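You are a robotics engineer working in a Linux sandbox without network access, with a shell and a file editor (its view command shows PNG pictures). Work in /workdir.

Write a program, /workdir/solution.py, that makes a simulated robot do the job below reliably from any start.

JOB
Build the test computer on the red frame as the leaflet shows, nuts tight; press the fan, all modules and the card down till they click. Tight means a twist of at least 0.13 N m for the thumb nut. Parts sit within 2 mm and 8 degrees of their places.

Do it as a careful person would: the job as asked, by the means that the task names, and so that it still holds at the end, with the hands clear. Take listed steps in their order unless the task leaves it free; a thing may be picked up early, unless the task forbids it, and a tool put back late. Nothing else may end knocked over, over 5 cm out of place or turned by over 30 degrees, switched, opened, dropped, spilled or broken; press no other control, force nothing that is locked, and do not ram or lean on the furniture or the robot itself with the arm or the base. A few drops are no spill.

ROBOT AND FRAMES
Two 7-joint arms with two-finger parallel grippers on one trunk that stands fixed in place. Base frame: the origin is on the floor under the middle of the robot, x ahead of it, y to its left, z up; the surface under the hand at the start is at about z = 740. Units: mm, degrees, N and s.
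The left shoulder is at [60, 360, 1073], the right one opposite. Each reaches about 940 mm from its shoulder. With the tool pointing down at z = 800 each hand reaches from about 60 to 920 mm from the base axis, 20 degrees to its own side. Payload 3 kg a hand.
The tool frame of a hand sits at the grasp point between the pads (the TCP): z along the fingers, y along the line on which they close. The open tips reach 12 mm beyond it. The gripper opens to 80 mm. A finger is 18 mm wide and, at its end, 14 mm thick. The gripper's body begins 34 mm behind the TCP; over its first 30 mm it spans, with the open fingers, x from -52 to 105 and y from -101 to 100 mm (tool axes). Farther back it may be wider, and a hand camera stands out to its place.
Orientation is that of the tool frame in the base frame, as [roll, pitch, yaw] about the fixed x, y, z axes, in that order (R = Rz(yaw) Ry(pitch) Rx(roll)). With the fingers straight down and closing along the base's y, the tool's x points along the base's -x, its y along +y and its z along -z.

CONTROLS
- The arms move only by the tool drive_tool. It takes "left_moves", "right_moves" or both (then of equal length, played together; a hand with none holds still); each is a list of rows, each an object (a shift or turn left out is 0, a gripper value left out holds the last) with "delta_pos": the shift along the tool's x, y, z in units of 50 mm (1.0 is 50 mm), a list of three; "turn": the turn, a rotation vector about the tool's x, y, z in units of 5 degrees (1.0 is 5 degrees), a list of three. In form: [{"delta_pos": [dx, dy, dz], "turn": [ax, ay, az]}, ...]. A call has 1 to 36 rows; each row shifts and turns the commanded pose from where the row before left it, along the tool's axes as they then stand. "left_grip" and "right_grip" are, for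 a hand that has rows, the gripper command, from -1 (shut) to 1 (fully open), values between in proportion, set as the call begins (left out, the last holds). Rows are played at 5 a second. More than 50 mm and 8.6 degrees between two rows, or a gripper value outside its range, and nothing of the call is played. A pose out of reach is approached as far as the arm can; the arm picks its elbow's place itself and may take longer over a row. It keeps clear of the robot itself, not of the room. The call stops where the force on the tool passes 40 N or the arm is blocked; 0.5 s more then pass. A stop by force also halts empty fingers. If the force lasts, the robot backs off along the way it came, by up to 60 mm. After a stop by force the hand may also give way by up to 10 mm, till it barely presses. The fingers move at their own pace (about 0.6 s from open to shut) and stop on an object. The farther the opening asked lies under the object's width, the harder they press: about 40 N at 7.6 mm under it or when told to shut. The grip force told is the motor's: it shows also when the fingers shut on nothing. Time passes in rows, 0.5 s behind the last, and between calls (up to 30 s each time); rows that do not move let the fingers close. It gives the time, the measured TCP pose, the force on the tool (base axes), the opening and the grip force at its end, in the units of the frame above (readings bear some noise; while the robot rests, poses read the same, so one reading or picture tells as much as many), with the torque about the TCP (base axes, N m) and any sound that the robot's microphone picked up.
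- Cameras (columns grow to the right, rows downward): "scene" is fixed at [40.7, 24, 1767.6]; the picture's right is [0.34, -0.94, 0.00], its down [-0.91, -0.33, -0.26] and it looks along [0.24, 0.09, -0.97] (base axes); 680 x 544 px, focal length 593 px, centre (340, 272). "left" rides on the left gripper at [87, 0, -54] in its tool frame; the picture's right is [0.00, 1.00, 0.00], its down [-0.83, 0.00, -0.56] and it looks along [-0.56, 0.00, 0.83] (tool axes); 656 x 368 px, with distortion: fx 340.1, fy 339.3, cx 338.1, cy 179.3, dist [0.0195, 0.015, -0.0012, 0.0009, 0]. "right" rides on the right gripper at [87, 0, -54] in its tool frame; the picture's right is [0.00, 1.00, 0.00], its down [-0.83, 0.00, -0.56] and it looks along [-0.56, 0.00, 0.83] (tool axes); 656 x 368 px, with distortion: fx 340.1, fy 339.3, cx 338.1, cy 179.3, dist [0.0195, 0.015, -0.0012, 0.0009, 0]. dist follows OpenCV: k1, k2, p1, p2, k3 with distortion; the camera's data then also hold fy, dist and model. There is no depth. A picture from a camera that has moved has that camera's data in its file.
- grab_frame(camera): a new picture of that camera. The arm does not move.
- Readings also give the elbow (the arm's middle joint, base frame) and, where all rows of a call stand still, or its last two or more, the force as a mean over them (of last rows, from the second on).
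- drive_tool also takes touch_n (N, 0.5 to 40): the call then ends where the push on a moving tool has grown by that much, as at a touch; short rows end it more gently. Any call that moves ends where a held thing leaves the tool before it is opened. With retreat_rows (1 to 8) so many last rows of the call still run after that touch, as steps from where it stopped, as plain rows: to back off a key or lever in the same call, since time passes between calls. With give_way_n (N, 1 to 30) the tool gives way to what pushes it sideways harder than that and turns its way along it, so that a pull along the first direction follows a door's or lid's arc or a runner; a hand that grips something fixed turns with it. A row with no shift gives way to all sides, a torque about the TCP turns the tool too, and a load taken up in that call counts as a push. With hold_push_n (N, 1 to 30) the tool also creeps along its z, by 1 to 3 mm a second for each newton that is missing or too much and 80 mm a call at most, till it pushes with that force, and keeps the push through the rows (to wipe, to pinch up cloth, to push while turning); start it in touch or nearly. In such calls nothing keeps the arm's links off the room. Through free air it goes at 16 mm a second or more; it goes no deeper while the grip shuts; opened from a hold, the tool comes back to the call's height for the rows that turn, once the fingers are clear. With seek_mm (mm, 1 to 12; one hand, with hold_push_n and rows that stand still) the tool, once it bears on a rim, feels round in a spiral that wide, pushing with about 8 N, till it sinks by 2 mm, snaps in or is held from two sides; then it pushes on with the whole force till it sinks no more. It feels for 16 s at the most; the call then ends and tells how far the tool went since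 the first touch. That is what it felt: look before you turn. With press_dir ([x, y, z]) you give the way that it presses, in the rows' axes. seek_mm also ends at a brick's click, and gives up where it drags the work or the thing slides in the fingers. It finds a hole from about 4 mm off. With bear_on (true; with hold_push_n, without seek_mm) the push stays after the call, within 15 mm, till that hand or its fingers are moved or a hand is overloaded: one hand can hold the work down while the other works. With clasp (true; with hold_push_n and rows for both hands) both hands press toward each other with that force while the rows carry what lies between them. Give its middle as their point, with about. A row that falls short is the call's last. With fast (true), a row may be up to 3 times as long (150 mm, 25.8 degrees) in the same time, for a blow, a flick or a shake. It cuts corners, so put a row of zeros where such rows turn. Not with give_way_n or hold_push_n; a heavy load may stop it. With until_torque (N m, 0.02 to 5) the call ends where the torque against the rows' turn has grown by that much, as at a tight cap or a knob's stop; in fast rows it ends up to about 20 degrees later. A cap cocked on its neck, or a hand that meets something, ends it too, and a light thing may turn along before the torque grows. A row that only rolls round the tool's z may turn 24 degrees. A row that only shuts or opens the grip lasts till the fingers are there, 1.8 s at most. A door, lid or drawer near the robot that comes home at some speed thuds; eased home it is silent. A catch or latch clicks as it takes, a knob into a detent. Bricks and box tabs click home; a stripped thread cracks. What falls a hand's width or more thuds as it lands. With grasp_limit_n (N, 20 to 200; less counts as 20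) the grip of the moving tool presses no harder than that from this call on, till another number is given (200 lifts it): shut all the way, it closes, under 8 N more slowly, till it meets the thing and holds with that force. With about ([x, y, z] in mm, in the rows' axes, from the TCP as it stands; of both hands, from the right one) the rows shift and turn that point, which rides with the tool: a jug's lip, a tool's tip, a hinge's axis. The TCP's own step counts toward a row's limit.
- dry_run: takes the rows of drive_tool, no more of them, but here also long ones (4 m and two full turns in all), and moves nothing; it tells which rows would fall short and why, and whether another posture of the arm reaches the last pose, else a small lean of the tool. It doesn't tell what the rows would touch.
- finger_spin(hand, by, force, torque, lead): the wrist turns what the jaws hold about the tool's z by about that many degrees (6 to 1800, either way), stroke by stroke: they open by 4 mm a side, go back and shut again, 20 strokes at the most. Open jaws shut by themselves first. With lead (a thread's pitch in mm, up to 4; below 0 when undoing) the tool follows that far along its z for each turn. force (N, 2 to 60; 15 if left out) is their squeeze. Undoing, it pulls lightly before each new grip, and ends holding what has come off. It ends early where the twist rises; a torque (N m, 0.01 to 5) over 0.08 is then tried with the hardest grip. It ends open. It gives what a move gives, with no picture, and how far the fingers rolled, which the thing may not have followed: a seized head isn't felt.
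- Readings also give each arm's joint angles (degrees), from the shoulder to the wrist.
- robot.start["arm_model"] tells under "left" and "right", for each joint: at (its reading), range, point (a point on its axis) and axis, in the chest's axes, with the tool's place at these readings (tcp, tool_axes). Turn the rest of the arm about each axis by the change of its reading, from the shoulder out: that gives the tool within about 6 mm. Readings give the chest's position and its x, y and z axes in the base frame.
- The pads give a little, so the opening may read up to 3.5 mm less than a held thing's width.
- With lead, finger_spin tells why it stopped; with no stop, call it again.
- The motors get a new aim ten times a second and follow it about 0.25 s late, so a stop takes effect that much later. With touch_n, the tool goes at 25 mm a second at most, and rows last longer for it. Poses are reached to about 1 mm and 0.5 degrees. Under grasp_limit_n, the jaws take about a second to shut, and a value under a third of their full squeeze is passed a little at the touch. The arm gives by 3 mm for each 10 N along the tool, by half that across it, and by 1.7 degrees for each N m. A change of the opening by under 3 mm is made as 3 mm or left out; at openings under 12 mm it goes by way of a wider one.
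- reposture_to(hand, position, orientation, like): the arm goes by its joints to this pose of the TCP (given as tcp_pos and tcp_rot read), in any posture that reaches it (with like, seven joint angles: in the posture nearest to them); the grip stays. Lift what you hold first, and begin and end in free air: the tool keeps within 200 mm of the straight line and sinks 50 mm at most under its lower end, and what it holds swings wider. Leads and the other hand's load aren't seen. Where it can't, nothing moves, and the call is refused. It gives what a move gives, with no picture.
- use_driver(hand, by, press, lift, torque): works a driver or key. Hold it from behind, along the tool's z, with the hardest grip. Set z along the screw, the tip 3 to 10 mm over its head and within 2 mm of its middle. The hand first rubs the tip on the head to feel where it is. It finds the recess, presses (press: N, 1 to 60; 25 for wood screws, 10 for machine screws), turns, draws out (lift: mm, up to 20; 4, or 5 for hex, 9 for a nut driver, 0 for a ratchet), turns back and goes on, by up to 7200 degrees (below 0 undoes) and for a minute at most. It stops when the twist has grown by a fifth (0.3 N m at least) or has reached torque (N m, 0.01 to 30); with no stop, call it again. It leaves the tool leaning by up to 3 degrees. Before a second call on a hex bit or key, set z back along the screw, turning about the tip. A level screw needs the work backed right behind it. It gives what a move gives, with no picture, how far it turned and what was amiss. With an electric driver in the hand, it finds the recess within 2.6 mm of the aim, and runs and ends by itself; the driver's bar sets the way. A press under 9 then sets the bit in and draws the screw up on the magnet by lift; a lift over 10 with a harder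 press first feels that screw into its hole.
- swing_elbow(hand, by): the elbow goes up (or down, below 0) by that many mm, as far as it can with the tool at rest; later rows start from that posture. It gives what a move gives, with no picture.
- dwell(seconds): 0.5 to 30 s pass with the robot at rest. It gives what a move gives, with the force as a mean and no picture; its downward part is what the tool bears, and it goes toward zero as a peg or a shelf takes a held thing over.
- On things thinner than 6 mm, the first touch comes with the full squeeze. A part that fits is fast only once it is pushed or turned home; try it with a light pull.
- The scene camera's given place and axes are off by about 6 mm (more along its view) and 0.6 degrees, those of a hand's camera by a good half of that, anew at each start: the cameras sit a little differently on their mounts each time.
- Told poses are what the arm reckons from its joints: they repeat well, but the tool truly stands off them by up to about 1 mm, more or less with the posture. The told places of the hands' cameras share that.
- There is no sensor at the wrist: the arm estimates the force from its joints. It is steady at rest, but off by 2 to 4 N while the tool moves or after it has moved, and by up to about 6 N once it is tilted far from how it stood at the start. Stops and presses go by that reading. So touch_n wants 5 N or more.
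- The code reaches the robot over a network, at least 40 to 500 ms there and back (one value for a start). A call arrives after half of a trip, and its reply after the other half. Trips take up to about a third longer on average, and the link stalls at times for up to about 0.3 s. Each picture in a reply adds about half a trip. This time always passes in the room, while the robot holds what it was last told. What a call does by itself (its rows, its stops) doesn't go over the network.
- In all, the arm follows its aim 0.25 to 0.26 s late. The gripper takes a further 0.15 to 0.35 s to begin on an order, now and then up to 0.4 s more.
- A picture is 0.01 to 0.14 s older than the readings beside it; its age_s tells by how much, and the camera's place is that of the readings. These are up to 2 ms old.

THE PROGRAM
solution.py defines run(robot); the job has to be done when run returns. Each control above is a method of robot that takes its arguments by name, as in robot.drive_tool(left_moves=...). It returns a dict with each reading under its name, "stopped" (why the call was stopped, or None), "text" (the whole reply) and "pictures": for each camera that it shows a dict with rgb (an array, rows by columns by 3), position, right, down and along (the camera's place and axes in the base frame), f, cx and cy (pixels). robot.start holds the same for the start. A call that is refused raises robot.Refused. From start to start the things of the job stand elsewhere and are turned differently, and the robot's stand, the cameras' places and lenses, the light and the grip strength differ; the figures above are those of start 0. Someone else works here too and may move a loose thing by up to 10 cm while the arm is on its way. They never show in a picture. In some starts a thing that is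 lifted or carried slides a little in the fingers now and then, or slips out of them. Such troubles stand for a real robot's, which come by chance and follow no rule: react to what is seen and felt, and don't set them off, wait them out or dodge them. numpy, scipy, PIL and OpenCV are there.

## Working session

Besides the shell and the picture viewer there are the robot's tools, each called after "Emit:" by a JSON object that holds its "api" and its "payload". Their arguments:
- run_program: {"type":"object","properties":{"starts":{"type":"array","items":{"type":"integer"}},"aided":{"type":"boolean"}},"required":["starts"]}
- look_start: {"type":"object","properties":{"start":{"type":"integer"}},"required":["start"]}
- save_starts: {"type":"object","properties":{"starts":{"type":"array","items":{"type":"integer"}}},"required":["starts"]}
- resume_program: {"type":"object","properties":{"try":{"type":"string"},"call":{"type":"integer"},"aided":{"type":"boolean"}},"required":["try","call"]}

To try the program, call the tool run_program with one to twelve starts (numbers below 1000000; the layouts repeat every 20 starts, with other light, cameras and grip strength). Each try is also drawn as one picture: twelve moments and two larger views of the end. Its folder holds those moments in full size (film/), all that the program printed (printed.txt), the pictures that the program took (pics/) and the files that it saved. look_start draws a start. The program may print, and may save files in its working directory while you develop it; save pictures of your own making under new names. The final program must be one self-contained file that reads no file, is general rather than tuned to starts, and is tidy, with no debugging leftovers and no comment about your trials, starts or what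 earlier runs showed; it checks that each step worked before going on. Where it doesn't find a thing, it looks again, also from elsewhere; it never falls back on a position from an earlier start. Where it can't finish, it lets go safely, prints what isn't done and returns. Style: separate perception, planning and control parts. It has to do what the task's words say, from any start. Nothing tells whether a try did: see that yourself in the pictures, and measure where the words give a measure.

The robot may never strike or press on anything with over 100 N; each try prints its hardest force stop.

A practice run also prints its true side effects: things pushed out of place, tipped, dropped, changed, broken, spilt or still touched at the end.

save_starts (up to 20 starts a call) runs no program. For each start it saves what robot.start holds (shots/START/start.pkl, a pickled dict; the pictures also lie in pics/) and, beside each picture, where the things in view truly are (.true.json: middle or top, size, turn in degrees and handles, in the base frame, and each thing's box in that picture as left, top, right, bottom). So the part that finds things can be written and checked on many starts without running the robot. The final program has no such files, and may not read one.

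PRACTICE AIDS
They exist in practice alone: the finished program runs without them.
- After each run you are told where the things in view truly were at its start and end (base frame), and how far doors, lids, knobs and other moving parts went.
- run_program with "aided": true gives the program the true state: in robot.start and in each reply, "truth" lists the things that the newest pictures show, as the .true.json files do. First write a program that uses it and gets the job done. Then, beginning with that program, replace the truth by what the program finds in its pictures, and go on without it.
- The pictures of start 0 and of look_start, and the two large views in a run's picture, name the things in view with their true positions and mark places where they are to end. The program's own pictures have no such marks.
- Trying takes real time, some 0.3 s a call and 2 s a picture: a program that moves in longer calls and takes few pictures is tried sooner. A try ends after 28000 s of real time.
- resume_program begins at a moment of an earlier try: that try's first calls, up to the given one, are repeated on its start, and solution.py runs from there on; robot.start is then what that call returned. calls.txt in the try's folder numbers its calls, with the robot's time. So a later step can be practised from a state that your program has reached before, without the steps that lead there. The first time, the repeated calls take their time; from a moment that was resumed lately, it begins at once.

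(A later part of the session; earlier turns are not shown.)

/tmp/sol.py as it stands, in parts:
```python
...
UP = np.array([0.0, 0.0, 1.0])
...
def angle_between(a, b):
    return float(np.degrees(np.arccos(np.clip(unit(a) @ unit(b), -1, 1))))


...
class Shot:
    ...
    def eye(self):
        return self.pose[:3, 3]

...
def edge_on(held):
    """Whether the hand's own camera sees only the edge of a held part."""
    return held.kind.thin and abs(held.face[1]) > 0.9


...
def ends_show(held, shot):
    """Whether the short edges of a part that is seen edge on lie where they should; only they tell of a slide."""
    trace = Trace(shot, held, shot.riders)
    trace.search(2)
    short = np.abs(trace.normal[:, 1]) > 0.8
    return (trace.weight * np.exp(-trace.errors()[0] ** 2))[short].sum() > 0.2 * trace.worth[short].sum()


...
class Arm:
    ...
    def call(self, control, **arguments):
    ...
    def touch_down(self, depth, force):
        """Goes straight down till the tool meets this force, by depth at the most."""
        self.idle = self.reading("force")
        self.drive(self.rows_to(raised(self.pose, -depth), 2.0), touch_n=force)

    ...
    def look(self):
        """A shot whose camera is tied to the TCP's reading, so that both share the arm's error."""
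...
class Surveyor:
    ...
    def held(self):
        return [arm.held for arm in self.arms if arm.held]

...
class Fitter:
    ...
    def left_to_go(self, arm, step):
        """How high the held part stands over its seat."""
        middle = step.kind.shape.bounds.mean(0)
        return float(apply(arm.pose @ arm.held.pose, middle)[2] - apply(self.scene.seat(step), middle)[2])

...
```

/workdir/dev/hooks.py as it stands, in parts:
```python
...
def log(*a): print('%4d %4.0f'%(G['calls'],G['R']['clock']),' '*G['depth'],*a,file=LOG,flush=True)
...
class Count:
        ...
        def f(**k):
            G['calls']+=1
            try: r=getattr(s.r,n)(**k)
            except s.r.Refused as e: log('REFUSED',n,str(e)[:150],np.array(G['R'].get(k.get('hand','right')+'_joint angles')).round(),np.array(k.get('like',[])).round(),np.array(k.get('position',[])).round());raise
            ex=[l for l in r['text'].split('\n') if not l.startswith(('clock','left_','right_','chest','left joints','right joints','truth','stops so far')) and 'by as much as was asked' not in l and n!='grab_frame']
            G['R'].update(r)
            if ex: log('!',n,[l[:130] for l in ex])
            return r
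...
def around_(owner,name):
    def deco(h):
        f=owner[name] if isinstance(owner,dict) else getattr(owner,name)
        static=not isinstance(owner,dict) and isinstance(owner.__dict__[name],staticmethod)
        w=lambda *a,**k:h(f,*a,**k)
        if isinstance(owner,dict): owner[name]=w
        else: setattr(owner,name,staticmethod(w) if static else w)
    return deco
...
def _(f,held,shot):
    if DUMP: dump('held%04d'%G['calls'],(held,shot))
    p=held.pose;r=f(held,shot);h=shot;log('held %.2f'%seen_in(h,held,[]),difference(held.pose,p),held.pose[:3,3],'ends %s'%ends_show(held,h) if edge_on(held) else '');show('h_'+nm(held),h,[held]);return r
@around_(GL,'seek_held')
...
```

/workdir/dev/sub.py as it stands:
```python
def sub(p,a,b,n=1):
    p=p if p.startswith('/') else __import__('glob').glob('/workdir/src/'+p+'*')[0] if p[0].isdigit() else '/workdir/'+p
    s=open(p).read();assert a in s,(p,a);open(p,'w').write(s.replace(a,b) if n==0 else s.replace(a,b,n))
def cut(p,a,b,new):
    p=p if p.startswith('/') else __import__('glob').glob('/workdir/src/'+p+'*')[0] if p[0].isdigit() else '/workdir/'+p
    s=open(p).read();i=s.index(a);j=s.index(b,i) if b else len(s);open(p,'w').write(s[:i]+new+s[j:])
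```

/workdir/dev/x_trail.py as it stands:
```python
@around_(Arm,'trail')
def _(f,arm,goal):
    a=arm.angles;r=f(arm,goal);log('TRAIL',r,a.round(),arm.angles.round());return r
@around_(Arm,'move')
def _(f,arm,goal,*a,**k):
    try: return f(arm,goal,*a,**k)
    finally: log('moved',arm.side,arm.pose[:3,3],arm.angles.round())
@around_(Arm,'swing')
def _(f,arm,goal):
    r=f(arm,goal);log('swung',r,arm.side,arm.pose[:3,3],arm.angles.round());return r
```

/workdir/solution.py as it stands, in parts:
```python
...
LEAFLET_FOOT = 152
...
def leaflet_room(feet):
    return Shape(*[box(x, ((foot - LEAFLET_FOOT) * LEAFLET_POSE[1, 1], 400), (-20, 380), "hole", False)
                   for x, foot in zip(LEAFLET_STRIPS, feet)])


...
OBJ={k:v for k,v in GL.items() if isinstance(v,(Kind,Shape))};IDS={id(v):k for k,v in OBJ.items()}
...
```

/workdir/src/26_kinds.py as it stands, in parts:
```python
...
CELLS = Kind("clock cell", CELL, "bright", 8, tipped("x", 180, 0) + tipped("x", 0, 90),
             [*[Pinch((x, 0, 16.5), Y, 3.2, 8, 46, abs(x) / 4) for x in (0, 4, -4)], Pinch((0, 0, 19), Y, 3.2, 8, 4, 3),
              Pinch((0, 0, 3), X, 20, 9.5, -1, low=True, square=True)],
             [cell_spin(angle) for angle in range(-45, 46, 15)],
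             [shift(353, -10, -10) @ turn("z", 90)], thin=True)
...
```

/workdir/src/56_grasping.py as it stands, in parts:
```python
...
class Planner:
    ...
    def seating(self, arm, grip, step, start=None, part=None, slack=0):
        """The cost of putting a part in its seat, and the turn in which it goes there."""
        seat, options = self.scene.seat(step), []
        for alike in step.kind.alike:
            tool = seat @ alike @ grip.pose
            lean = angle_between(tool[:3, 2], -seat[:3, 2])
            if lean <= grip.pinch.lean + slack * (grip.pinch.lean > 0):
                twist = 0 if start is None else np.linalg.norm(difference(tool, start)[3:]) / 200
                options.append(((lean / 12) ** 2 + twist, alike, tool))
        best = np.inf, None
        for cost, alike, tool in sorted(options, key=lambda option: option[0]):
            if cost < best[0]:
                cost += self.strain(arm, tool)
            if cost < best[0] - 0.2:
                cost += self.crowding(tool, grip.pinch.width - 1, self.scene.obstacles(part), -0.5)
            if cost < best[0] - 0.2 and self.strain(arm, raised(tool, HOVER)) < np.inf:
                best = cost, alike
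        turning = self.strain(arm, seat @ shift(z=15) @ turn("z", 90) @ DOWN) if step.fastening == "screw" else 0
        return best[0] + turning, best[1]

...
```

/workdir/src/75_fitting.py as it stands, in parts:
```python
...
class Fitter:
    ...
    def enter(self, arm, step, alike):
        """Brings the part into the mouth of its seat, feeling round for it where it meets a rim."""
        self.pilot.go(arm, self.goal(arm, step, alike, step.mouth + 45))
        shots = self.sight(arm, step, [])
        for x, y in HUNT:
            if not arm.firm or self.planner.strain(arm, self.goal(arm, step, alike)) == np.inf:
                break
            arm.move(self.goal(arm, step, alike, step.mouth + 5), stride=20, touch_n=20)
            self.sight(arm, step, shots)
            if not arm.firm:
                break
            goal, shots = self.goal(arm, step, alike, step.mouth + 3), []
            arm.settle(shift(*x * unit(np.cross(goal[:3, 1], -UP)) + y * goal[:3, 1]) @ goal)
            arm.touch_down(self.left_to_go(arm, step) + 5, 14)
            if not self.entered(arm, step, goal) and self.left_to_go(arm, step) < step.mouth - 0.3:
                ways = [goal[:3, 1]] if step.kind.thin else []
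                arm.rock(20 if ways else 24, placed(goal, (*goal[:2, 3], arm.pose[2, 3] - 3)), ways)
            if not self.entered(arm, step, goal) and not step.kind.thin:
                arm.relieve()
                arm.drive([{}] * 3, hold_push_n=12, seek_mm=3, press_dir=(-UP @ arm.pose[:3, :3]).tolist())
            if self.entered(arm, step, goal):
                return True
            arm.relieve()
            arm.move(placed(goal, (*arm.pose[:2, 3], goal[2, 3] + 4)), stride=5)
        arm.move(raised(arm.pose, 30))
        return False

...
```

Emit:
{"api": "resume_program", "payload": {"try": "044_start219", "call": 350, "aided": true}}

```text
start 219: the program crashed; ended at 847 s after 0 calls; force stops 1, the hardest at 40 N; side effects: none; picture: runs/046_start219/film.png
truly, at the start (base frame, mm): nylon spacer middle [337.0, -48.0, 754.0], turned -41.0 degrees; nylon spacer middle [397.0, 311.0, 746.0], turned -15.0 degrees; nylon spacer middle [275.0, -21.0, 746.0], turned -126.0 degrees; nylon spacer middle [409.0, -224.0, 754.0], turned 170.0 degrees; blue main board middle [499.0, 202.0, 770.0], turned -90.0 degrees; processor middle [341.0, 260.0, 757.0], turned -85.0 degrees; alloy heat sink middle [317.0, 183.0, 763.0], turned 148.0 degrees; test drive middle [516.0, -332.0, 783.0], turned -90.0 degrees; clock cell middle [466.0, -375.0, 758.0], turned 0.0 degrees; thumb nut middle [271.0, 53.0, 747.0], turned -8.0 degrees; thumb nut middle [321.0, 82.0, 755.0], turned -123.0 degrees; thumb nut middle [317.0, -10.0, 755.0], turned 86.0 degrees; thumb nut middle [353.0, -13.0, 755.0], turned -6.0 degrees; cooler fan middle [375.0, -408.0, 754.0], turned 174.0 degrees; green memory module middle [511.0, -230.0, 764.0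], turned 0.0 degrees; green memory module middle [511.0, -276.0, 764.0], turned 0.0 degrees
truly, at the end (base frame, mm): nylon spacer middle [549.0, 58.0, 764.0], turned -31.0 degrees; nylon spacer middle [393.0, 54.0, 764.0], turned -31.0 degrees; blue main board middle [472.0, -22.0, 785.0], turned -88.0 degrees; processor middle [466.0, -12.0, 776.0], turned -88.0 degrees; alloy heat sink middle [317.0, 183.0, 763.0], turned 148.0 degrees; test drive middle [516.0, -332.0, 783.0], turned -90.0 degrees; clock cell middle [466.0, -375.0, 758.0], turned 0.0 degrees; thumb nut middle [396.0, -102.0, 779.0], turned -47.0 degrees; thumb nut middle [393.0, 54.0, 779.0], turned -134.0 degrees; thumb nut middle [552.0, -98.0, 779.0], turned 41.0 degrees; thumb nut middle [549.0, 58.0, 779.0], turned 16.0 degrees; cooler fan middle [375.0, -408.0, 754.0], turned 174.0 degrees; green memory module middle [511.0, -230.0, 764.0], turned 0.0 degrees; green memory module middle [511.0, -276.0, 764.0], turned 0.0 degrees; power module middle [323.0, -288.0, 768.0], turned -90.0 degrees; network card middle [286.0, -416.0, 746.0], turned 137.0 degrees
Traceback (most recent call last):
  File "solution.py", line 3036, in run
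    b=Builder(Count(robot,st));G['b']=b;b.build();log('END real %d'%(time.time()-G['t0']))
                                        ~~~~~~~^^
  File "solution.py", line 2748, in build
    self.surveyor.survey()
    ~~~~~~~~~~~~~~~~~~~~^^
  File "solution.py", line 2900, in <lambda>
    w=lambda *a,**k:h(f,*a,**k)
                    ~^^^^^^^^^^
  File "solution.py", line 3028, in _
    G['first'],G['calls'],sc,A,_=load(RESUME);s.scene.__dict__.update(sc.__dict__)
                                 ~~~~^^^^^^^^
  File "solution.py", line 3014, in load
    return fix(u.load())
               ~~~~~~^^
  File "solution.py", line 3006, in <lambda>
    u=pickle.Unpickler.__new__(type('U',(pickle.Unpickler,),{'persistent_load':lambda s,k:OBJ[k]}));u.__init__(gzip.open(path));memo={}
                                                                                          ~~~^^^
KeyError: 'LEAFLET'
```

```bash
cd /workdir; sed -n '/^class Scene/,/^class TopView/p' src/35_finding.py; cat >> dev/x_trail.py <<'E'
OBJ['LEAFLET']=leaflet_room([LEAFLET_FOOT]*12)
E
dev/mk DUMP=0 RESUME=runs/044_start219/state10.pk LAST=10 EXTRA=dev/x_trail.py; python3 - <<'E'
import runpy,os
os.chdir('/tmp')
g=runpy.run_path('/workdir/solution.py')
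s=g['load']('/workdir/runs/044_start219/state10.pk')[2]
print(s.__dict__.keys(), g['Scene']().__dict__.keys())
E
```

```text
class Scene:
    """Where everything is believed to be."""

    def __init__(self):
        self.frame = self.mat = self.holders = self.leaflet = None
        self.loose, self.built = [], []
        self.missed = []  # parts that were not there at a closer look
        self.stray = None  # the part that went missing last, as it was last known

    def lay_out(self, frame):
        self.frame = frame
        self.mat, self.holders = Body(MAT, frame.pose), Body(HOLDERS, frame.pose)
        self.leaflet = Body(leaflet_room(itertools.repeat(LEAFLET_FOOT)), frame.pose @ LEAFLET_POSE)

    @property
    def bodies(self):
        return [self.frame, self.holders, *self.built, *self.loose]

    def obstacles(self, *left_out):
        return [body for body in (self.mat, self.leaflet, *self.bodies) if body not in (None, *left_out)]

    def move_computer(self, motion, moved):
        """Lets the frame and all that is built on it follow the one body that was seen to have moved."""
        for body in (self.frame, *self.built):
            if body is not moved:
                body.pose = motion @ body.pose

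    def heights(self, points, bodies):
        """How high the bodies reach over and under the points, and their material there."""
        eye = np.r_[points[:, :2].mean(0), 1e6]
        rays = np.c_[points[:, :2], np.full(len(points), FRAME_TOP)] - eye
        depth, what = first_hit(bodies, eye, rays)
        return eye[2] + depth * rays[:, 2], what[:, 3]

    def drop(self, part):
        """How far a part would sink till it rests on the table, the mat or the computer."""
        cloud = part.middle + (part.cloud - part.middle) * (0.5, 0.5, 1)
        return float((cloud[:, 2] - self.heights(cloud, [self.mat, self.frame, *self.built])[0]).min())

    def nearness(self, points):
        """From 1 where the stray part was last known to be to nearly 0 far from there."""
        return 1 / (1 + (np.linalg.norm((points - self.stray.middle)[..., :2], axis=-1) / 90) ** 3)

    def missing(self, kind, held=()):
        return KIT[kind] - sum(part.kind is kind for part in (*self.loose, *self.built, *held))

    def in_the_way(self, part):
        """Whether a loose part lies on the computer."""
        return int(part.cloud[:, 2].min() > FRAME_TOP - 2 and self.frame.distance(part.cloud).min() < 45
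                   and self.stand_of(part) is None)

    def caught_in(self, board):
        """The loose parts that stick in the edge of the board, and so go where that goes."""
        return [part for part in self.loose if board.distance(part.cloud).min() < -0.5
                and np.abs(apply(inverse(board.pose), part.middle)[:2]).max() > BOARD.bounds[1, 0]]

    def stand_of(self, part):
        """The pose among the holders in which a part stands, if it does."""
        return next((stand for stand in part.kind.stands
                     if np.linalg.norm(difference(part.pose, self.holders.pose @ stand)) < 9), None)

    def free_stand(self, kind):
        stands = [Part(kind, self.holders.pose @ stand) for stand in kind.stands]
        return min(stands, key=lambda stand: sum(overlap(stand, part) for part in self.loose)).pose

    @property
    def landmark(self):
        """What shows best where the computer is."""
        return next((part for part in self.built if part.kind is BOARDS), self.frame)

    def base(self, step):
        return next((part for part in self.built if part.kind is step.base), self.frame)

    def seat(self, step):
        return self.base(step).pose @ step.seat


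class TopView:
dict_keys(['frame', 'mat', 'holders', 'leaflet', 'loose', 'built', 'missed', 'stray']) dict_keys(['frame', 'mat', 'holders', 'leaflet', 'loose', 'built', 'missed', 'stray'])
```

Emit:
{"api": "resume_program", "payload": {"try": "044_start219", "call": 350, "aided": true}}

```text
start 219: the program ran to its end; ended at 895 s after 28 calls; force stops 0; side effects: none; picture: runs/047_start219/film.png
truly, at the start (base frame, mm): nylon spacer middle [337.0, -48.0, 754.0], turned -41.0 degrees; nylon spacer middle [397.0, 311.0, 746.0], turned -15.0 degrees; nylon spacer middle [275.0, -21.0, 746.0], turned -126.0 degrees; nylon spacer middle [409.0, -224.0, 754.0], turned 170.0 degrees; blue main board middle [499.0, 202.0, 770.0], turned -90.0 degrees; processor middle [341.0, 260.0, 757.0], turned -85.0 degrees; alloy heat sink middle [317.0, 183.0, 763.0], turned 148.0 degrees; test drive middle [516.0, -332.0, 783.0], turned -90.0 degrees; clock cell middle [466.0, -375.0, 758.0], turned 0.0 degrees; thumb nut middle [271.0, 53.0, 747.0], turned -8.0 degrees; thumb nut middle [321.0, 82.0, 755.0], turned -123.0 degrees; thumb nut middle [317.0, -10.0, 755.0], turned 86.0 degrees; thumb nut middle [353.0, -13.0, 755.0], turned -6.0 degrees; cooler fan middle [375.0, -408.0, 754.0], turned 174.0 degrees; green memory module middle [511.0, -230.0, 764.0], turned 0.0 degrees; green memory module middle [511.0, -276.0, 764.0], turned 0.0 degrees
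truly, at the end (base frame, mm): nylon spacer middle [549.0, 58.0, 764.0], turned -31.0 degrees; nylon spacer middle [393.0, 54.0, 764.0], turned -31.0 degrees; blue main board middle [472.0, -22.0, 785.0], turned -88.0 degrees; processor middle [466.0, -12.0, 776.0], turned -88.0 degrees; alloy heat sink middle [317.0, 183.0, 763.0], turned 148.0 degrees; test drive middle [516.0, -332.0, 783.0], turned -90.0 degrees; clock cell middle [427.0, 1.0, 781.0], turned -88.0 degrees; thumb nut middle [396.0, -102.0, 779.0], turned -47.0 degrees; thumb nut middle [393.0, 54.0, 779.0], turned -134.0 degrees; thumb nut middle [552.0, -98.0, 779.0], turned 41.0 degrees; thumb nut middle [549.0, 58.0, 779.0], turned 16.0 degrees; cooler fan middle [375.0, -408.0, 754.0], turned 174.0 degrees; green memory module middle [511.0, -230.0, 764.0], turned 0.0 degrees; green memory module middle [511.0, -276.0, 764.0], turned 0.0 degrees; power module middle [323.0, -288.0, 768.0], turned -90.0 degrees; network card middle [286.0, -416.0, 746.0], turned 137.0 degrees
```

```bash
cd /workdir; cut -c1-220 runs/047_start219/log.txt | head -60
```

```text
 350  846  === step 10 clock cell real 0
 350  846   take cell [ 466.1 -375.6  757.3] t0 right cost 7.7 lean 22 open 16  
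 351  849   moved left [466.8 -12.4 880.2] [ 40.  17.   3. 128.   1.  34. -47.]
 352  852   swung True left [ 329.6  620.7 1030.1] [-42. -28.  -2. 153.  -1.  55. -43.]
 352  852   moved left [ 329.6  620.7 1030.1] [-42. -28.  -2. 153.  -1.  55. -43.]
 352  852   moved right [ 330.  -620.  1029.8] [-42. -28.  -2. 153.  -1.  55. -43.]
 353  856   swung True right [ 439.9 -375.4  882.2] [  8.  -2.   5. 161.  87.  -5. 106.]
 354  858   moved right [ 440.3 -376.6  821. ] [ 23.  12. -16. 147. 145.   1.  43.]
 355  858   reloc cell 0.60 [ 0.2  0.1  0.8  0.5  0.6 -0.5] t0 TRUE[-0.4  0.5 -0. ] t1 y0.0
 356  860   moved right [ 453.9 -376.2  787.9] [ 23.  20. -17. 143. 146.   5.  43.]
 357  860   reloc cell 0.65 [-0.4  0.1  0.3 -0.4 -0.5 -0.1] t0 TRUE[ 0.   0.4 -0.3] t1 y0.0
 361  865   closed gap 2.0 [-0.4 -0.1  0. ] F [ 0.9 -1.1  0.8]
 362  867   moved right [ 458.8 -375.3  797.3] [ 23.  19. -16. 142. 146.   3.  44.]
 363  869   moved right [ 458.6 -374.8  895.5] [-55.  -9.  68. 161.  77.   3. 119.]
 364  874   swung True right [427.4   2.7 896.5] [ 41.  12.   5. 130.  -9.  43. -38.]
 365  875   moved right [426.7   2.7 851.4] [ 41.  18.   4. 130. -11.  38. -37.]
 366  875   held 0.44 [-0.2 -0.2 -0.1 -0.1  0.2 -0.1] [-3.7 -0.2 27.7] ends True
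 366  875   base board 0.69 [1.  0.9 0.7 0.1] total [-3.2  0.3  0.5  1.6]
 367  879   moved right [427.8   2.8 812.6] [ 41.  23.   4. 130. -12.  33. -36.]
 368  879   held 0.37 [ 0.2 -0.   0.1 -0.  -0.3 -0. ] [-3.5 -0.2 27.8] ends True
 368  879   base board 0.55 [-0.1 -0.1  0.   0. ] total [-3.3  0.2  0.5  1.6]
 372  886   touch_down 1 left 10.4 (0.0 -0.4|-0.0 -0.5 -0.16)  -> left -0.1 (0.4 -0.1|-0.1 -0.5 -0.16) F[ 0.1 -0.6  1.3] gap 2.0
 374  889   moved right [428.1   3.6 814.6] [ 42.  23.   4. 130. -13.  33. -35.]
 375  890   moved right [428.3   3.5 850. ] [ 41.  18.   5. 130. -12.  37. -36.]
 376  890   base board 0.71 [-0.1 -0.   0.   0. ] total [-3.4  0.2  0.5  1.6]
 376  890   sits True 0.60 [-0.1 -0.  -0.6] t15.1 TRUE[-1.2  0.4 -0.9] t11 y-88.0
 377  892  moved right [427.8   3.7 881.9] [ 40.  14.   6. 130. -10.  41. -38.]
 378  895  swung True right [ 329.8 -620.2 1030.3] [-42. -28.  -2. 153.  -1.  55. -43.]
 378  895  moved right [ 329.8 -620.2 1030.3] [-42. -28.  -2. 153.  -1.  55. -43.]
 378  895  END real 51
```

```bash
cd /workdir; cat >> dev/x_trail.py <<'E'
@around_(Arm,'swing')
def _(f,arm,goal):
    if arm.held: log('forced refusal');return False
    return f(arm,goal)
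E
dev/mk DUMP=0 RESUME=runs/044_start219/state10.pk LAST=11 EXTRA=dev/x_trail.py
```

```text
(no output)
```

Emit:
{"api": "resume_program", "payload": {"try": "044_start219", "call": 350, "aided": true}}

```text
start 219: the program ran to its end; ended at 957 s after 56 calls; force stops 0; side effects: none; picture: runs/048_start219/film.png
truly, at the start (base frame, mm): nylon spacer middle [337.0, -48.0, 754.0], turned -41.0 degrees; nylon spacer middle [397.0, 311.0, 746.0], turned -15.0 degrees; nylon spacer middle [275.0, -21.0, 746.0], turned -126.0 degrees; nylon spacer middle [409.0, -224.0, 754.0], turned 170.0 degrees; blue main board middle [499.0, 202.0, 770.0], turned -90.0 degrees; processor middle [341.0, 260.0, 757.0], turned -85.0 degrees; alloy heat sink middle [317.0, 183.0, 763.0], turned 148.0 degrees; test drive middle [516.0, -332.0, 783.0], turned -90.0 degrees; clock cell middle [466.0, -375.0, 758.0], turned 0.0 degrees; thumb nut middle [271.0, 53.0, 747.0], turned -8.0 degrees; thumb nut middle [321.0, 82.0, 755.0], turned -123.0 degrees; thumb nut middle [317.0, -10.0, 755.0], turned 86.0 degrees; thumb nut middle [353.0, -13.0, 755.0], turned -6.0 degrees; cooler fan middle [375.0, -408.0, 754.0], turned 174.0 degrees; green memory module middle [511.0, -230.0, 764.0], turned 0.0 degrees; green memory module middle [511.0, -276.0, 764.0], turned 0.0 degrees
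truly, at the end (base frame, mm): nylon spacer middle [549.0, 58.0, 764.0], turned -31.0 degrees; nylon spacer middle [393.0, 54.0, 764.0], turned -31.0 degrees; blue main board middle [472.0, -22.0, 785.0], turned -88.0 degrees; alloy heat sink middle [467.0, -12.0, 794.0], turned 92.0 degrees; test drive middle [516.0, -332.0, 783.0], turned -90.0 degrees; clock cell middle [428.0, 0.0, 782.0], turned -88.0 degrees; thumb nut middle [396.0, -102.0, 779.0], turned -47.0 degrees; thumb nut middle [393.0, 54.0, 779.0], turned -134.0 degrees; thumb nut middle [552.0, -98.0, 779.0], turned 41.0 degrees; thumb nut middle [549.0, 58.0, 779.0], turned 16.0 degrees; cooler fan middle [375.0, -408.0, 754.0], turned 174.0 degrees; green memory module middle [511.0, -230.0, 764.0], turned 0.0 degrees; green memory module middle [511.0, -276.0, 764.0], turned 0.0 degrees; power module middle [323.0, -288.0, 768.0], turned -90.0 degrees; network card middle [286.0, -416.0, 746.0], turned 137.0 degrees; yellow duster middle [485.0, -614.0, 762.0], its own corners [[538.0, -558.0, 741.0], [583.0, -644.0, 743.0], [453.0, -582.0, 792.0], [433.0, -539.0, 741.0]], 20% lying open
```

```bash
cd /workdir; cut -c1-200 runs/048_start219/log.txt | uniq -f2 | sed -n 12,100p
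```

```text
 361  865   closed gap 2.0 [ 0.1 -0.  -0.1] F [ 0.9 -0.8  1.1]
 362  867   moved right [ 458.9 -375.3  798. ] [ 26.  19. -18. 143. 143.   4.  48.]
 363  869   moved right [ 459.4 -374.8  894.1] [-62.   9.  71. 144. 134. -16.  50.]
 363  869   forced refusal
 363  869   moved right [ 459.4 -374.8  894.1] [-62.   9.  71. 144. 134. -16.  50.]
 363  869   forced refusal
 366  890   TRAIL True [-62.   9.  71. 144. 134. -16.  50.] [ -0.  12.  43. 138.  -6.  28. -45.]
 367  892   moved right [427.4  -2.4 851.2] [  4.  19.  36. 138. -14.  23. -39.]
 368  892   held 0.41 [ 1.2 -0.   0.3  0.  -1.2 -0. ] [-2.7 -0.  27.7] ends True
 368  892   base board 0.66 [1.1 0.7 0.5 0.1] total [-3.2  0.1  0.3  1.6]
 369  895   moved right [428.7  -0.2 812.3] [ 11.  25.  29. 136. -22.  19. -34.]
 370  895   held 0.23 [-0.3 -0.1 -0.1 -0.   0.3 -0. ] [-3.  -0.1 27.6] ends False
 370  895   base board 0.55 [-0.  -0.   0.1  0. ] total [-3.3  0.   0.4  1.6]
 372  900   touch_down 1 left 11.0 (0.2 0.1|0.0 0.3 0.42)  -> left -0.1 (0.3 0.2|0.0 0.3 0.42) F[-0.1 -0.6  1.3] gap 2.0
 374  903   moved right [428.   -0.9 814.7] [  9.  25.  30. 136. -20.  20. -36.]
 375  904   moved right [428.7  -1.2 849.7] [  5.  20.  36. 137. -15.  24. -39.]
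 376  904   base board 0.66 [-0.1  0.1  0.1  0. ] total [-3.4  0.1  0.5  1.6]
 376  904   sits True 0.60 [-0.  -0.  -1.1] t30.2 TRUE[-0.2 -0.4  0.2] t37 y-88.0
 376  904  === step 11 heat sink real 67
 376  904   take sink [317.2 182.8 764.4] t0 left cost 1.7 lean 7 open 63  
 377  907   moved right [428.3  -1.2 881.6] [  1.  15.  41. 138.  -9.  27. -43.]
 378  909   swung True right [ 329.7 -620.4 1030.3] [-42. -28.  -2. 153.  -1.  55. -43.]
 378  909   moved right [ 329.7 -620.4 1030.3] [-42. -28.  -2. 153.  -1.  55. -43.]
 378  909   moved left [ 330.1  620.  1030. ] [-42. -28.  -2. 153.  -1.  55. -43.]
 379  912   swung True left [323.7 179.2 881.2] [ 34. -13.  -0. 166.   2.  35.   1.]
 380  913   moved left [323.6 180.6 827.2] [ 35.  -2.  -0. 166.   3.  22.  -0.]
 381  913   reloc sink 0.61 [ 0.  -0.2 -1.5  0.6 -0.4 -0. ] t0 TRUE[-0.1  0.5  0.1] t0 y148.0
 382  916   moved left [319.1 180.8 790.9] [ 35.   7.   0. 165.   3.  15.  -0.]
 383  916   reloc sink 0.53 [ 0.  -0.1  0.3 -0.2 -0.2 -0.1] t0 TRUE[-0.1  0.6 -0.2] t0 y148.0
 386  920   closed gap 49.3 [-0.   0.1 -0.1] F [-0.4 -1.3  0.9]
 387  922   moved left [318.1 181.7 798.4] [ 35.   5.  -0. 166.   2.  16.   1.]
 388  924   moved left [318.1 182.7 897.4] [ 34. -18.   0. 167.   1.  38.   2.]
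 388  924   forced refusal
 389  925   moved left [467.9 180.9 928. ] [ 29.  -1.  -5. 142.  -1.  46.  -7.]
 389  925   forced refusal
 392  936   TRAIL True [ 29.  -1.  -5. 142.  -1.  46.  -7.] [ 40.  17.   4. 122.  -9.  46. -38.]
 393  937   moved left [467.2 -13.  862.6] [ 40.  21.   4. 122. -10.  42. -37.]
 394  937   held 0.74 [-0.   0.1 -0.1 -0.   0.5  0.1] [-2.9  0.1 28.6] 
 394  937   base board 0.74 [-0.6 -0.7 -0.7 -0.1] total [-4.  -0.6 -0.2  1.5]
 395  941   moved left [465.5 -14.3 820.5] [ 40.  26.   4. 122. -11.  37. -37.]
 396  941   held 0.65 [ 0.2 -0.  -0.1 -0.   0.1 -0.1] [-2.8  0.  28.5] 
 396  941   base board 0.66 [-0.3 -0.1 -0.2 -0. ] total [-4.3 -0.7 -0.4  1.5]
 398  946   touch_down 1 left 12.4 (-0.1 0.1|0.3 -0.1 0.31)  -> left -0.2 (0.5 0.0|-0.1 0.1 0.04) F[-1.8  3.2 10.1] gap 49.3
 402  951   moved left [467.  -13.2 821.9] [ 40.  26.   4. 122. -11.  37. -36.]
 403  952   moved left [466.7 -13.6 857. ] [ 39.  22.   4. 123. -10.  41. -37.]
 404  952   base board 0.79 [ 0.2 -0.1  0.2 -0. ] total [-4.  -0.8 -0.2  1.5]
 404  952   sits True 0.55 [ 0.5 -0.4 -0.8] t1.0 TRUE[1.2 1.4 0.1] t0 y92.0
 405  954  moved left [466.5 -13.4 880.6] [ 39.  19.   5. 123. -10.  44. -38.]
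 406  957  swung True left [ 329.6  620.4 1030.5] [-42. -28.  -2. 153.  -1.  55. -43.]
 406  957  moved left [ 329.6  620.4 1030.5] [-42. -28.  -2. 153.  -1.  55. -43.]
 406  957  END real 135
```

```bash
cd /workdir; grep -n "CELLS\|cell_spin" src/*.py | cut -c1-170; grep -h "sits" runs/044_start*/log.txt | grep -E "t(1[0-9]|[2-4][0-9])\.[0-9] " | cut -c1-120; cat runs/044_start208/pics/000_scene.true.json 2>/dev/null | head -c 600; grep -h -i cell shots/0/pics/*.true.json | head -c 1500
```

```text
src/26_kinds.py:37:def cell_spin(angle):
src/26_kinds.py:74:CELLS = Kind("clock cell", CELL, "bright", 8, tipped("x", 180, 0) + tipped("x", 0, 90),
src/26_kinds.py:77:             [cell_spin(angle) for angle in range(-45, 46, 15)],
src/26_kinds.py:100:KIT = {BOARDS: 1, DRIVES: 1, MEMORIES: 2, CARDS: 1, POWERS: 1, SINKS: 1, FANS: 1, PROCESSORS: 1, CELLS: 1,
src/26_kinds.py:149:    Step(CELLS, BOARDS, shift(-24, -44), 7.4),
src/36_strays.py:128:    if part.kind is CELLS:
src/38_tracking.py:13:    if part.kind is CELLS:
src/38_tracking.py:37:        play = 0.3 if part.kind is CELLS else 1.5
src/38_tracking.py:52:    if part.kind.round or part.kind is CELLS and scene.stand_of(part) is None:
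src/56_grasping.py:122:        if part.kind is CELLS and part.slope < 45:
src/56_grasping.py:135:            part.pose = start @ cell_spin(angle)
src/70_handling.py:92:        if edge_on(arm.held) and arm.held.kind is not CELLS:
 437  976   sits True 0.59 [-0.   0.3 -2.5] t29.8 TRUE[ 0.2 -0.1 -0.2] t34 y-89.0
 504 1101   sits True 0.63 [-0.1  0.  -0.6] t30.2 TRUE[-0.3  0.7 -0.3] t34 y-89.0
 385  925   sits True 0.53 [-0.   0.3 -2.7] t29.8 TRUE[ 0.   0.2 -0.1] t34 y-90.0
 393  835   sits True 0.67 [-0.1  0.1 -0.3] t15.0 TRUE[ 0.3  0.  -0.3] t11 y-90.0
 511 1097   sits True 0.65 [ 0.1 -0.1 -1.1] t30.2 TRUE[-0.9 -0.9 -0.8] t34 y-90.0
 543 1305   sits True 0.67 [-0.3  0.  -0.4] t14.9 TRUE[-0.4  0.5 -0.6] t11 y-90.0
 423 1081   sits True 0.56 [ 0.  -0.  -0.3] t30.1 TRUE[-0.  -0.2 -0.3] t34 y-89.0
 435 1004   sits True 0.68 [ 0.2 -0.  -0.3] t30.1 TRUE[ 0.4  0.4 -0.7] t34 y-89.0
```

View /workdir/runs/048_start219/film.png

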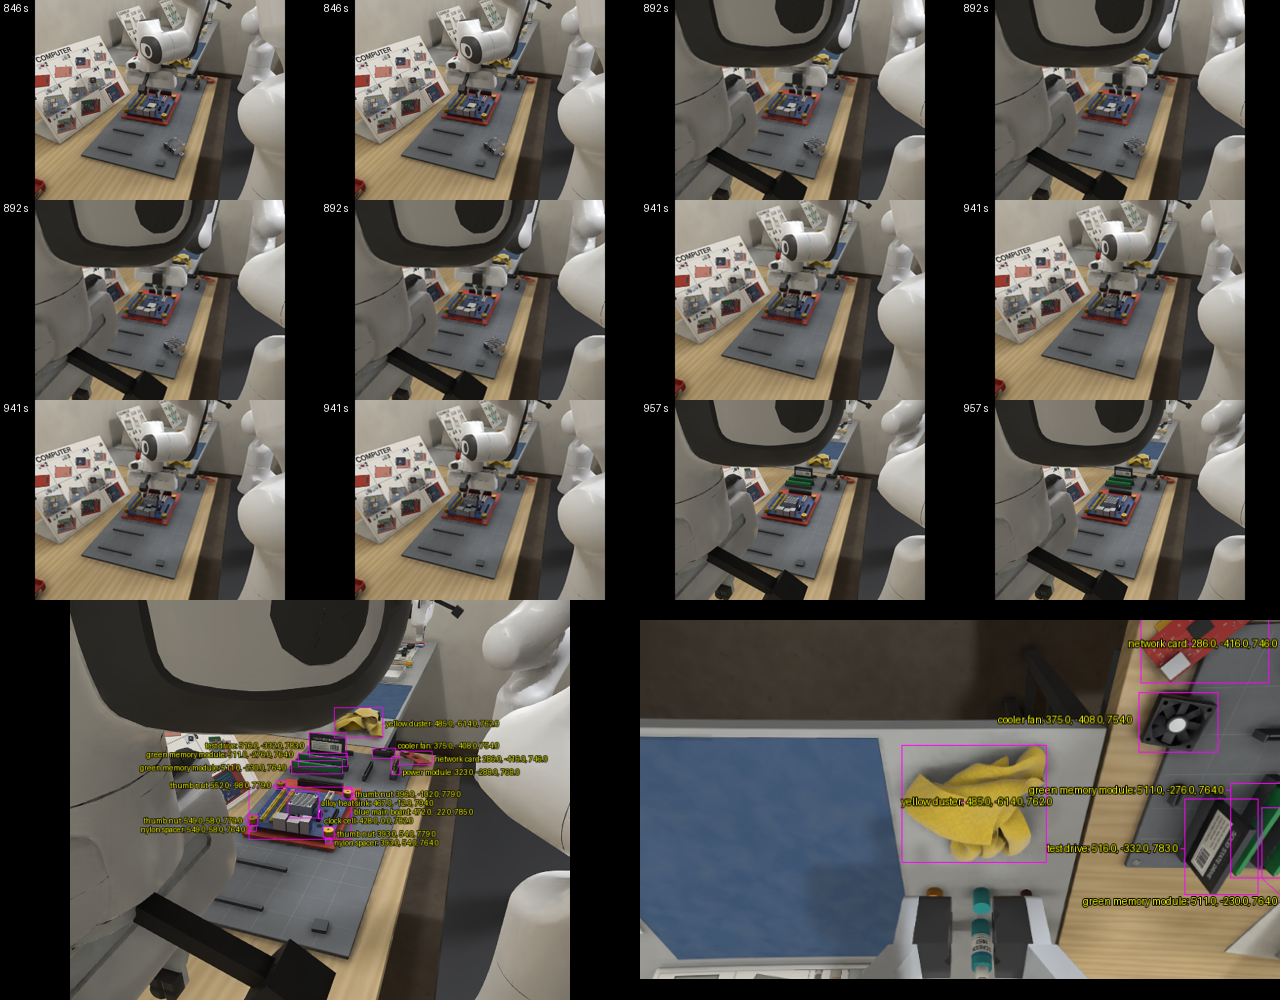

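```bash
cd /workdir; cat > dev/x_trail.py <<'E'
OBJ['LEAFLET']=leaflet_room([LEAFLET_FOOT]*12)
CELLS.alike=[np.eye(4)]
@around_(Builder,'finish')
def _(f,s):
    s.arms[0].call('dwell',seconds=10);s.arms[0].look();log([t for t in G['R']['truth'] if 'cell' in t['name']]);f(s)
E
dev/mk DUMP=0 RESUME=runs/044_start219/state10.pk LAST=10 EXTRA=dev/x_trail.py; sed -n 1,60p src/26_kinds.py
```

```text
X, Y, Z = np.eye(3)
SHUT = 0.4  # the opening of fingers with nothing between them is less than this


class Pinch:
    """A way to hold a part: a point between the pads, depth mm ahead of the TCP, and the line across them.

    lean is the most that the fingers may lean from the part's z while it is put in (below 0: not for that).
    leeway is how far along each of the part's axes the pads may lie off the point where they must.
    low: the fingertips go down till they touch what the part lies on.  square: they must stand square to the part.
    """

    def __init__(self, point, across, width, depth, lean=30.0, cost=0.0, leeway=(0, 0, 0), low=False, square=False):
        self.pose = frame_from(across, Y if across[2] else -Z, point)
        self.width, self.depth, self.lean, self.cost, self.leeway = width, depth, lean, cost, leeway
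        self.low, self.square = low, square

    def feels_right(self, gap):
        """Whether the fingers' opening suits the pinch, as the pads give a little."""
        return -3.6 < gap - self.width < 1.5 and (gap > SHUT or self.width < 2)


def all_round(width, depth, leeway, asides=(0,)):
    return [Pinch(aside * turn("z", yaw)[:3, 0], turn("z", yaw)[:3, 1], width, depth, 10 if aside else 25,
                  0.6 * (yaw % 30 > 0) + 1.5 * abs(aside), (0, 0, leeway))
            for yaw in range(0, 180, 15) for aside in asides]


def tipped(axis, period, *angles):
    return [(turn(axis, angle), period) for angle in angles]


def yaws(step):
    return [turn("z", yaw) for yaw in range(0, 360, step)]


def cell_spin(angle):
    return shift(z=10) @ turn("y", angle) @ shift(z=-10)


class Kind:
    """A sort of part: how it shows in a picture, how it can stand or lie, and how it can be held.

    cue and spot: what marks it out from above, and the radius of that mark.
    stances: the turns in which it can rest, each with the yaw after which it looks the same again.
    alike: the turns after which it fits its place as before.  stands: its poses in the mat's holders.
    thin: it stands upright only in a slot.
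    """

    def __init__(self, name, shape, cue, spot, stances, pinches, alike=(np.eye(4),), stands=(), thin=False):
        self.name, self.shape, self.cue, self.spot = name, shape, cue, spot
        self.stances, self.pinches, self.alike, self.stands, self.thin = stances, pinches, alike, stands, thin
        self.round = stances[0][1] == 0
        self.along = np.eye(3)[np.diff(shape.bounds, axis=0)[0, :2].argmax()]  # the longer of its level axes
        self.cloud = shape.surface(max(shape.radius / 12, 2.0))

    def orientations(self):
        step = float(np.clip(np.degrees(6 / self.shape.radius), 9, 30))
        return [turn("z", yaw) @ stance for stance, period in self.stances
                for yaw in np.linspace(0, period, max(int(period / step), 1), endpoint=False)]
```

Emit:
{"api": "resume_program", "payload": {"try": "044_start219", "call": 350, "aided": true}}

```text
start 219: the program ran to its end; ended at 916 s after 42 calls; force stops 0; side effects: none; picture: runs/049_start219/film.png
truly, at the start (base frame, mm): nylon spacer middle [337.0, -48.0, 754.0], turned -41.0 degrees; nylon spacer middle [397.0, 311.0, 746.0], turned -15.0 degrees; nylon spacer middle [275.0, -21.0, 746.0], turned -126.0 degrees; nylon spacer middle [409.0, -224.0, 754.0], turned 170.0 degrees; blue main board middle [499.0, 202.0, 770.0], turned -90.0 degrees; processor middle [341.0, 260.0, 757.0], turned -85.0 degrees; alloy heat sink middle [317.0, 183.0, 763.0], turned 148.0 degrees; test drive middle [516.0, -332.0, 783.0], turned -90.0 degrees; clock cell middle [466.0, -375.0, 758.0], turned 0.0 degrees; thumb nut middle [271.0, 53.0, 747.0], turned -8.0 degrees; thumb nut middle [321.0, 82.0, 755.0], turned -123.0 degrees; thumb nut middle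 [317.0, -10.0, 755.0], turned 86.0 degrees; thumb nut middle [353.0, -13.0, 755.0], turned -6.0 degrees; cooler fan middle [375.0, -408.0, 754.0], turned 174.0 degrees; green memory module middle [511.0, -230.0, 764.0], turned 0.0 degrees; green memory module middle [511.0, -276.0, 764.0], turned 0.0 degrees
truly, at the end (base frame, mm): nylon spacer middle [549.0, 58.0, 764.0], turned -31.0 degrees; nylon spacer middle [393.0, 54.0, 764.0], turned -31.0 degrees; blue main board middle [472.0, -22.0, 785.0], turned -88.0 degrees; processor middle [466.0, -12.0, 776.0], turned -88.0 degrees; alloy heat sink middle [317.0, 183.0, 763.0], turned 148.0 degrees; test drive middle [516.0, -332.0, 783.0], turned -90.0 degrees; clock cell middle [428.0, 1.0, 782.0], turned -89.0 degrees; thumb nut middle [396.0, -102.0, 779.0], turned -47.0 degrees; thumb nut middle [393.0, 54.0, 779.0], turned -134.0 degrees; thumb nut middle [552.0, -98.0, 779.0], turned 41.0 degrees; thumb nut middle [549.0, 58.0, 779.0], turned 16.0 degrees; cooler fan middle [375.0, -408.0, 754.0], turned 174.0 degrees; green memory module middle [511.0, -230.0, 764.0], turned 0.0 degrees; green memory module middle [511.0, -276.0, 764.0], turned 0.0 degrees; power module middle [323.0, -288.0, 768.0], turned -90.0 degrees; network card middle [286.0, -416.0, 746.0], turned 137.0 degrees
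```

```bash
cd /workdir; cut -c1-250 runs/049_start219/log.txt | head -40
```

```text
 350  846  === step 10 clock cell real 0
 350  846   take cell [ 466.1 -375.6  757.3] t0 right cost 10.8 lean 22 open 16  
 355  858   reloc cell 0.69 [ 0.2  0.5  0.9  0.4  0.7 -0.5] t0 TRUE[-0.4  0.1 -0.1] t1 y0.0
 357  860   reloc cell 0.66 [-0.3 -0.2  0.2 -0.5 -0.5  0.1] t0 TRUE[ 0.   0.2 -0.4] t1 y0.0
 361  865   closed gap 2.0 [-0.2 -0.1 -0.7] F [ 0.9 -0.3  1.6]
 364  870   REFUSED reposture_to it found no way there; nothing moved [-68.  10.  78. 145. 129. -17.  55.] [ 49.  18.   0. 120. -17.  60. -31.] [427.   7. 896.]
 365  870   REFUSED reposture_to it found no way there; nothing moved [-68.  10.  78. 145. 129. -17.  55.] [ 49. -17.  -4. 144.  -1.  52.   1.] [ 364.  -56. 1023.]
 366  870   REFUSED reposture_to it found no way there; nothing moved [-68.  10.  78. 145. 129. -17.  55.] [ -6. -17.   4. 144.   1.  52.  -1.] [ 490. -376. 1023.]
 367  870   REFUSED reposture_to it found no way there; nothing moved [-68.  10.  78. 145. 129. -17.  55.] [ -6. -17.   4. 144.   1.  52.  -1.] [ 490. -376. 1023.]
 368  870   REFUSED reposture_to it found no way there; nothing moved [-68.  10.  78. 145. 129. -17.  55.] [ 49.  18.   0. 120. -17.  60. -31.] [427.   7. 896.]
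 369  870   REFUSED reposture_to it found no way there; nothing moved [-68.  10.  78. 145. 129. -17.  55.] [ 49. -17.  -4. 144.  -1.  52.   1.] [ 364.  -56. 1023.]
 370  870   REFUSED reposture_to it found no way there; nothing moved [-68.  10.  78. 145. 129. -17.  55.] [ -6. -17.   4. 144.   1.  52.  -1.] [ 490. -376. 1023.]
 371  870   REFUSED reposture_to it found no way there; nothing moved [-68.  10.  78. 145. 129. -17.  55.] [ -6. -17.   4. 144.   1.  52.  -1.] [ 490. -376. 1023.]
 372  870   REFUSED reposture_to it found no way there; nothing moved [-68.  10.  78. 145. 129. -17.  55.] [ 49.  18.   0. 120. -17.  60. -31.] [427.   7. 896.]
 376  884   held 0.51 [ 0.2 -0.2  0.  -0.1 -0.2 -0.2] [-3.5 -0.2 28.4] ends True
 376  884   base board 0.73 [1.  0.7 0.4 0.2] total [-3.3  0.   0.2  1.6]
 378  888   held 0.42 [-0.5 -0.1 -0.2 -0.1  0.5 -0.1] [-4.  -0.4 28.3] ends True
 378  888   base board 0.59 [ 0.   0.1  0.1 -0. ] total [-3.3  0.1  0.3  1.6]
 384  897   touch_down 1 left 10.7 (-0.2 0.2|0.1 -0.1 0.00)  -> left 0.7 (0.4 -0.1|0.1 -0.1 0.00) F[ 1.8 -1.2  2.2] gap 2.0
 388  900   base board 0.73 [-0.1 -0.   0.4  0. ] total [-3.4  0.1  0.6  1.6]
 388  900   sits True 0.68 [ 0.   0.1 -0.3] t0.4 TRUE[-0.1  0.5  0.1] t7 y-89.0
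 390  912  [{'name': 'clock cell', 'centre': [428.0, 1.0, 782.0], 'size': [20.0, 3.0, 20.0], 'yaw': -89.0, 'tilt': 7, 'foot_top_z': [770.0, 793.0]}]
 392  916  END real 84
```

```bash
cd /workdir; cat > dev/e.py <<'E'
from sub import *
sub('75',"arm.touch_down(self.left_to_go(arm, step) + 5, 14)","arm.touch_down(self.left_to_go(arm, step) + (-0.5 if step.kind is CELLS else 5), 14)  # a cell would roll")
sub('56',"options.append(((lean / 12) ** 2 + twist, alike, tool))","spun = angle_between(alike[:3, 2], UP)  # only the cell can be, and it is best kept as it stood\n                options.append(((lean / (30 if step.kind is CELLS else 12)) ** 2 + twist + spun / 2, alike, tool))")
sub('dev/hooks.py',"'ends %s'%ends_show(held,h) if edge_on(held) else '');","'ends %s'%ends_show(held,h) if edge_on(held) else '',[t['tilt'] for t in G['R'].get('truth') or [] if 'cell' in t['name']] if held.kind is CELLS else '');")
E
dev/py dev/e.py; cat > dev/x_trail.py <<'E'
OBJ['LEAFLET']=leaflet_room([LEAFLET_FOOT]*12)
E
dev/mk DUMP=0 RESUME=runs/044_start219/state10.pk LAST=10 EXTRA=dev/x_trail.py; grep -n "def spun" src/*
```

```text
src/38_tracking.py:11:def spun_like(part, pose):
src/50_kinematics.py:12:def spun(matrices, vectors):
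```

```bash
cd /workdir; cat > dev/e.py <<'E'
from sub import *
sub('56',"spun = angle_between","spin = angle_between")
sub('56',"twist + spun / 2","twist + spin / 2")
E
dev/py dev/e.py; dev/mk DUMP=0 RESUME=runs/044_start219/state10.pk LAST=10 EXTRA=dev/x_trail.py
```

```text
(no output)
```

Emit:
{"api": "resume_program", "payload": {"try": "044_start219", "call": 350, "aided": true}}

```text
start 219: the program ran to its end; ended at 899 s after 34 calls; force stops 0; side effects: none; picture: runs/050_start219/film.png
truly, at the start (base frame, mm): nylon spacer middle [337.0, -48.0, 754.0], turned -41.0 degrees; nylon spacer middle [397.0, 311.0, 746.0], turned -15.0 degrees; nylon spacer middle [275.0, -21.0, 746.0], turned -126.0 degrees; nylon spacer middle [409.0, -224.0, 754.0], turned 170.0 degrees; blue main board middle [499.0, 202.0, 770.0], turned -90.0 degrees; processor middle [341.0, 260.0, 757.0], turned -85.0 degrees; alloy heat sink middle [317.0, 183.0, 763.0], turned 148.0 degrees; test drive middle [516.0, -332.0, 783.0], turned -90.0 degrees; clock cell middle [466.0, -375.0, 758.0], turned 0.0 degrees; thumb nut middle [271.0, 53.0, 747.0], turned -8.0 degrees; thumb nut middle [321.0, 82.0, 755.0], turned -123.0 degrees; thumb nut middle [317.0, -10.0, 755.0], turned 86.0 degrees; thumb nut middle [353.0, -13.0, 755.0], turned -6.0 degrees; cooler fan middle [375.0, -408.0, 754.0], turned 174.0 degrees; green memory module middle [511.0, -230.0, 764.0], turned 0.0 degrees; green memory module middle [511.0, -276.0, 764.0], turned 0.0 degrees
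truly, at the end (base frame, mm): nylon spacer middle [549.0, 58.0, 764.0], turned -31.0 degrees; nylon spacer middle [393.0, 54.0, 764.0], turned -31.0 degrees; blue main board middle [472.0, -22.0, 785.0], turned -88.0 degrees; processor middle [466.0, -12.0, 776.0], turned -88.0 degrees; alloy heat sink middle [317.0, 183.0, 763.0], turned 148.0 degrees; test drive middle [516.0, -332.0, 783.0], turned -90.0 degrees; clock cell middle [428.0, 2.0, 781.0], turned -88.0 degrees; thumb nut middle [396.0, -102.0, 779.0], turned -47.0 degrees; thumb nut middle [393.0, 54.0, 779.0], turned -134.0 degrees; thumb nut middle [552.0, -98.0, 779.0], turned 41.0 degrees; thumb nut middle [549.0, 58.0, 779.0], turned 16.0 degrees; cooler fan middle [375.0, -408.0, 754.0], turned 174.0 degrees; green memory module middle [511.0, -230.0, 764.0], turned 0.0 degrees; green memory module middle [511.0, -276.0, 764.0], turned 0.0 degrees; power module middle [323.0, -288.0, 768.0], turned -90.0 degrees; network card middle [286.0, -416.0, 746.0], turned 137.0 degrees
```

```bash
cd /workdir; grep -v REFUSED runs/050_start219/log.txt | cut -c1-200 | head -40
```

```text
 350  846  === step 10 clock cell real 0
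 350  846   take cell [ 466.1 -375.6  757.3] t0 right cost 7.9 lean 22 open 16  
 355  857   reloc cell 0.68 [ 0.2  0.1  0.7  0.1  0.4 -0.7] t0 TRUE[-0.4  0.4  0. ] t1 y0.0
 357  860   reloc cell 0.69 [-0.5  0.   0.2 -0.2 -0.5  0.3] t0 TRUE[ 0.2  0.4 -0.2] t1 y0.0
 359  863   closed gap 2.0 [ 0.2 -0.2  0.1] F [ 0.9 -1.1  1. ]
 374  881   held 0.52 [-0.2 -0.3 -0.1 -0.1  0.3 -0.2] [-4.8 -0.3 28.8] ends True [3]
 374  881   base board 0.74 [0.7 0.8 0.5 0.2] total [-3.5  0.1  0.3  1.6]
 376  885   held 0.44 [-0.2 -0.1 -0.  -0.   0.2 -0.1] [-5.  -0.4 28.8] ends True [3]
 376  885   base board 0.59 [ 0.1 -0.   0.  -0. ] total [-3.5  0.1  0.3  1.6]
 378  890   touch_down 1 left 11.3 (-0.1 0.2|0.1 0.0 -0.08)  -> left 0.4 (-0.2 0.0|0.1 0.0 -0.18) F[ 1.6 -1.8  1. ] gap 2.0
 382  893   base board 0.73 [0.2 0.  0.1 0. ] total [-3.3  0.1  0.4  1.6]
 382  893   sits True 0.64 [-0.1  0.4  0.2] t0.4 TRUE[-0.2  1.5 -0.7] t7 y-88.0
 384  899  END real 65
```

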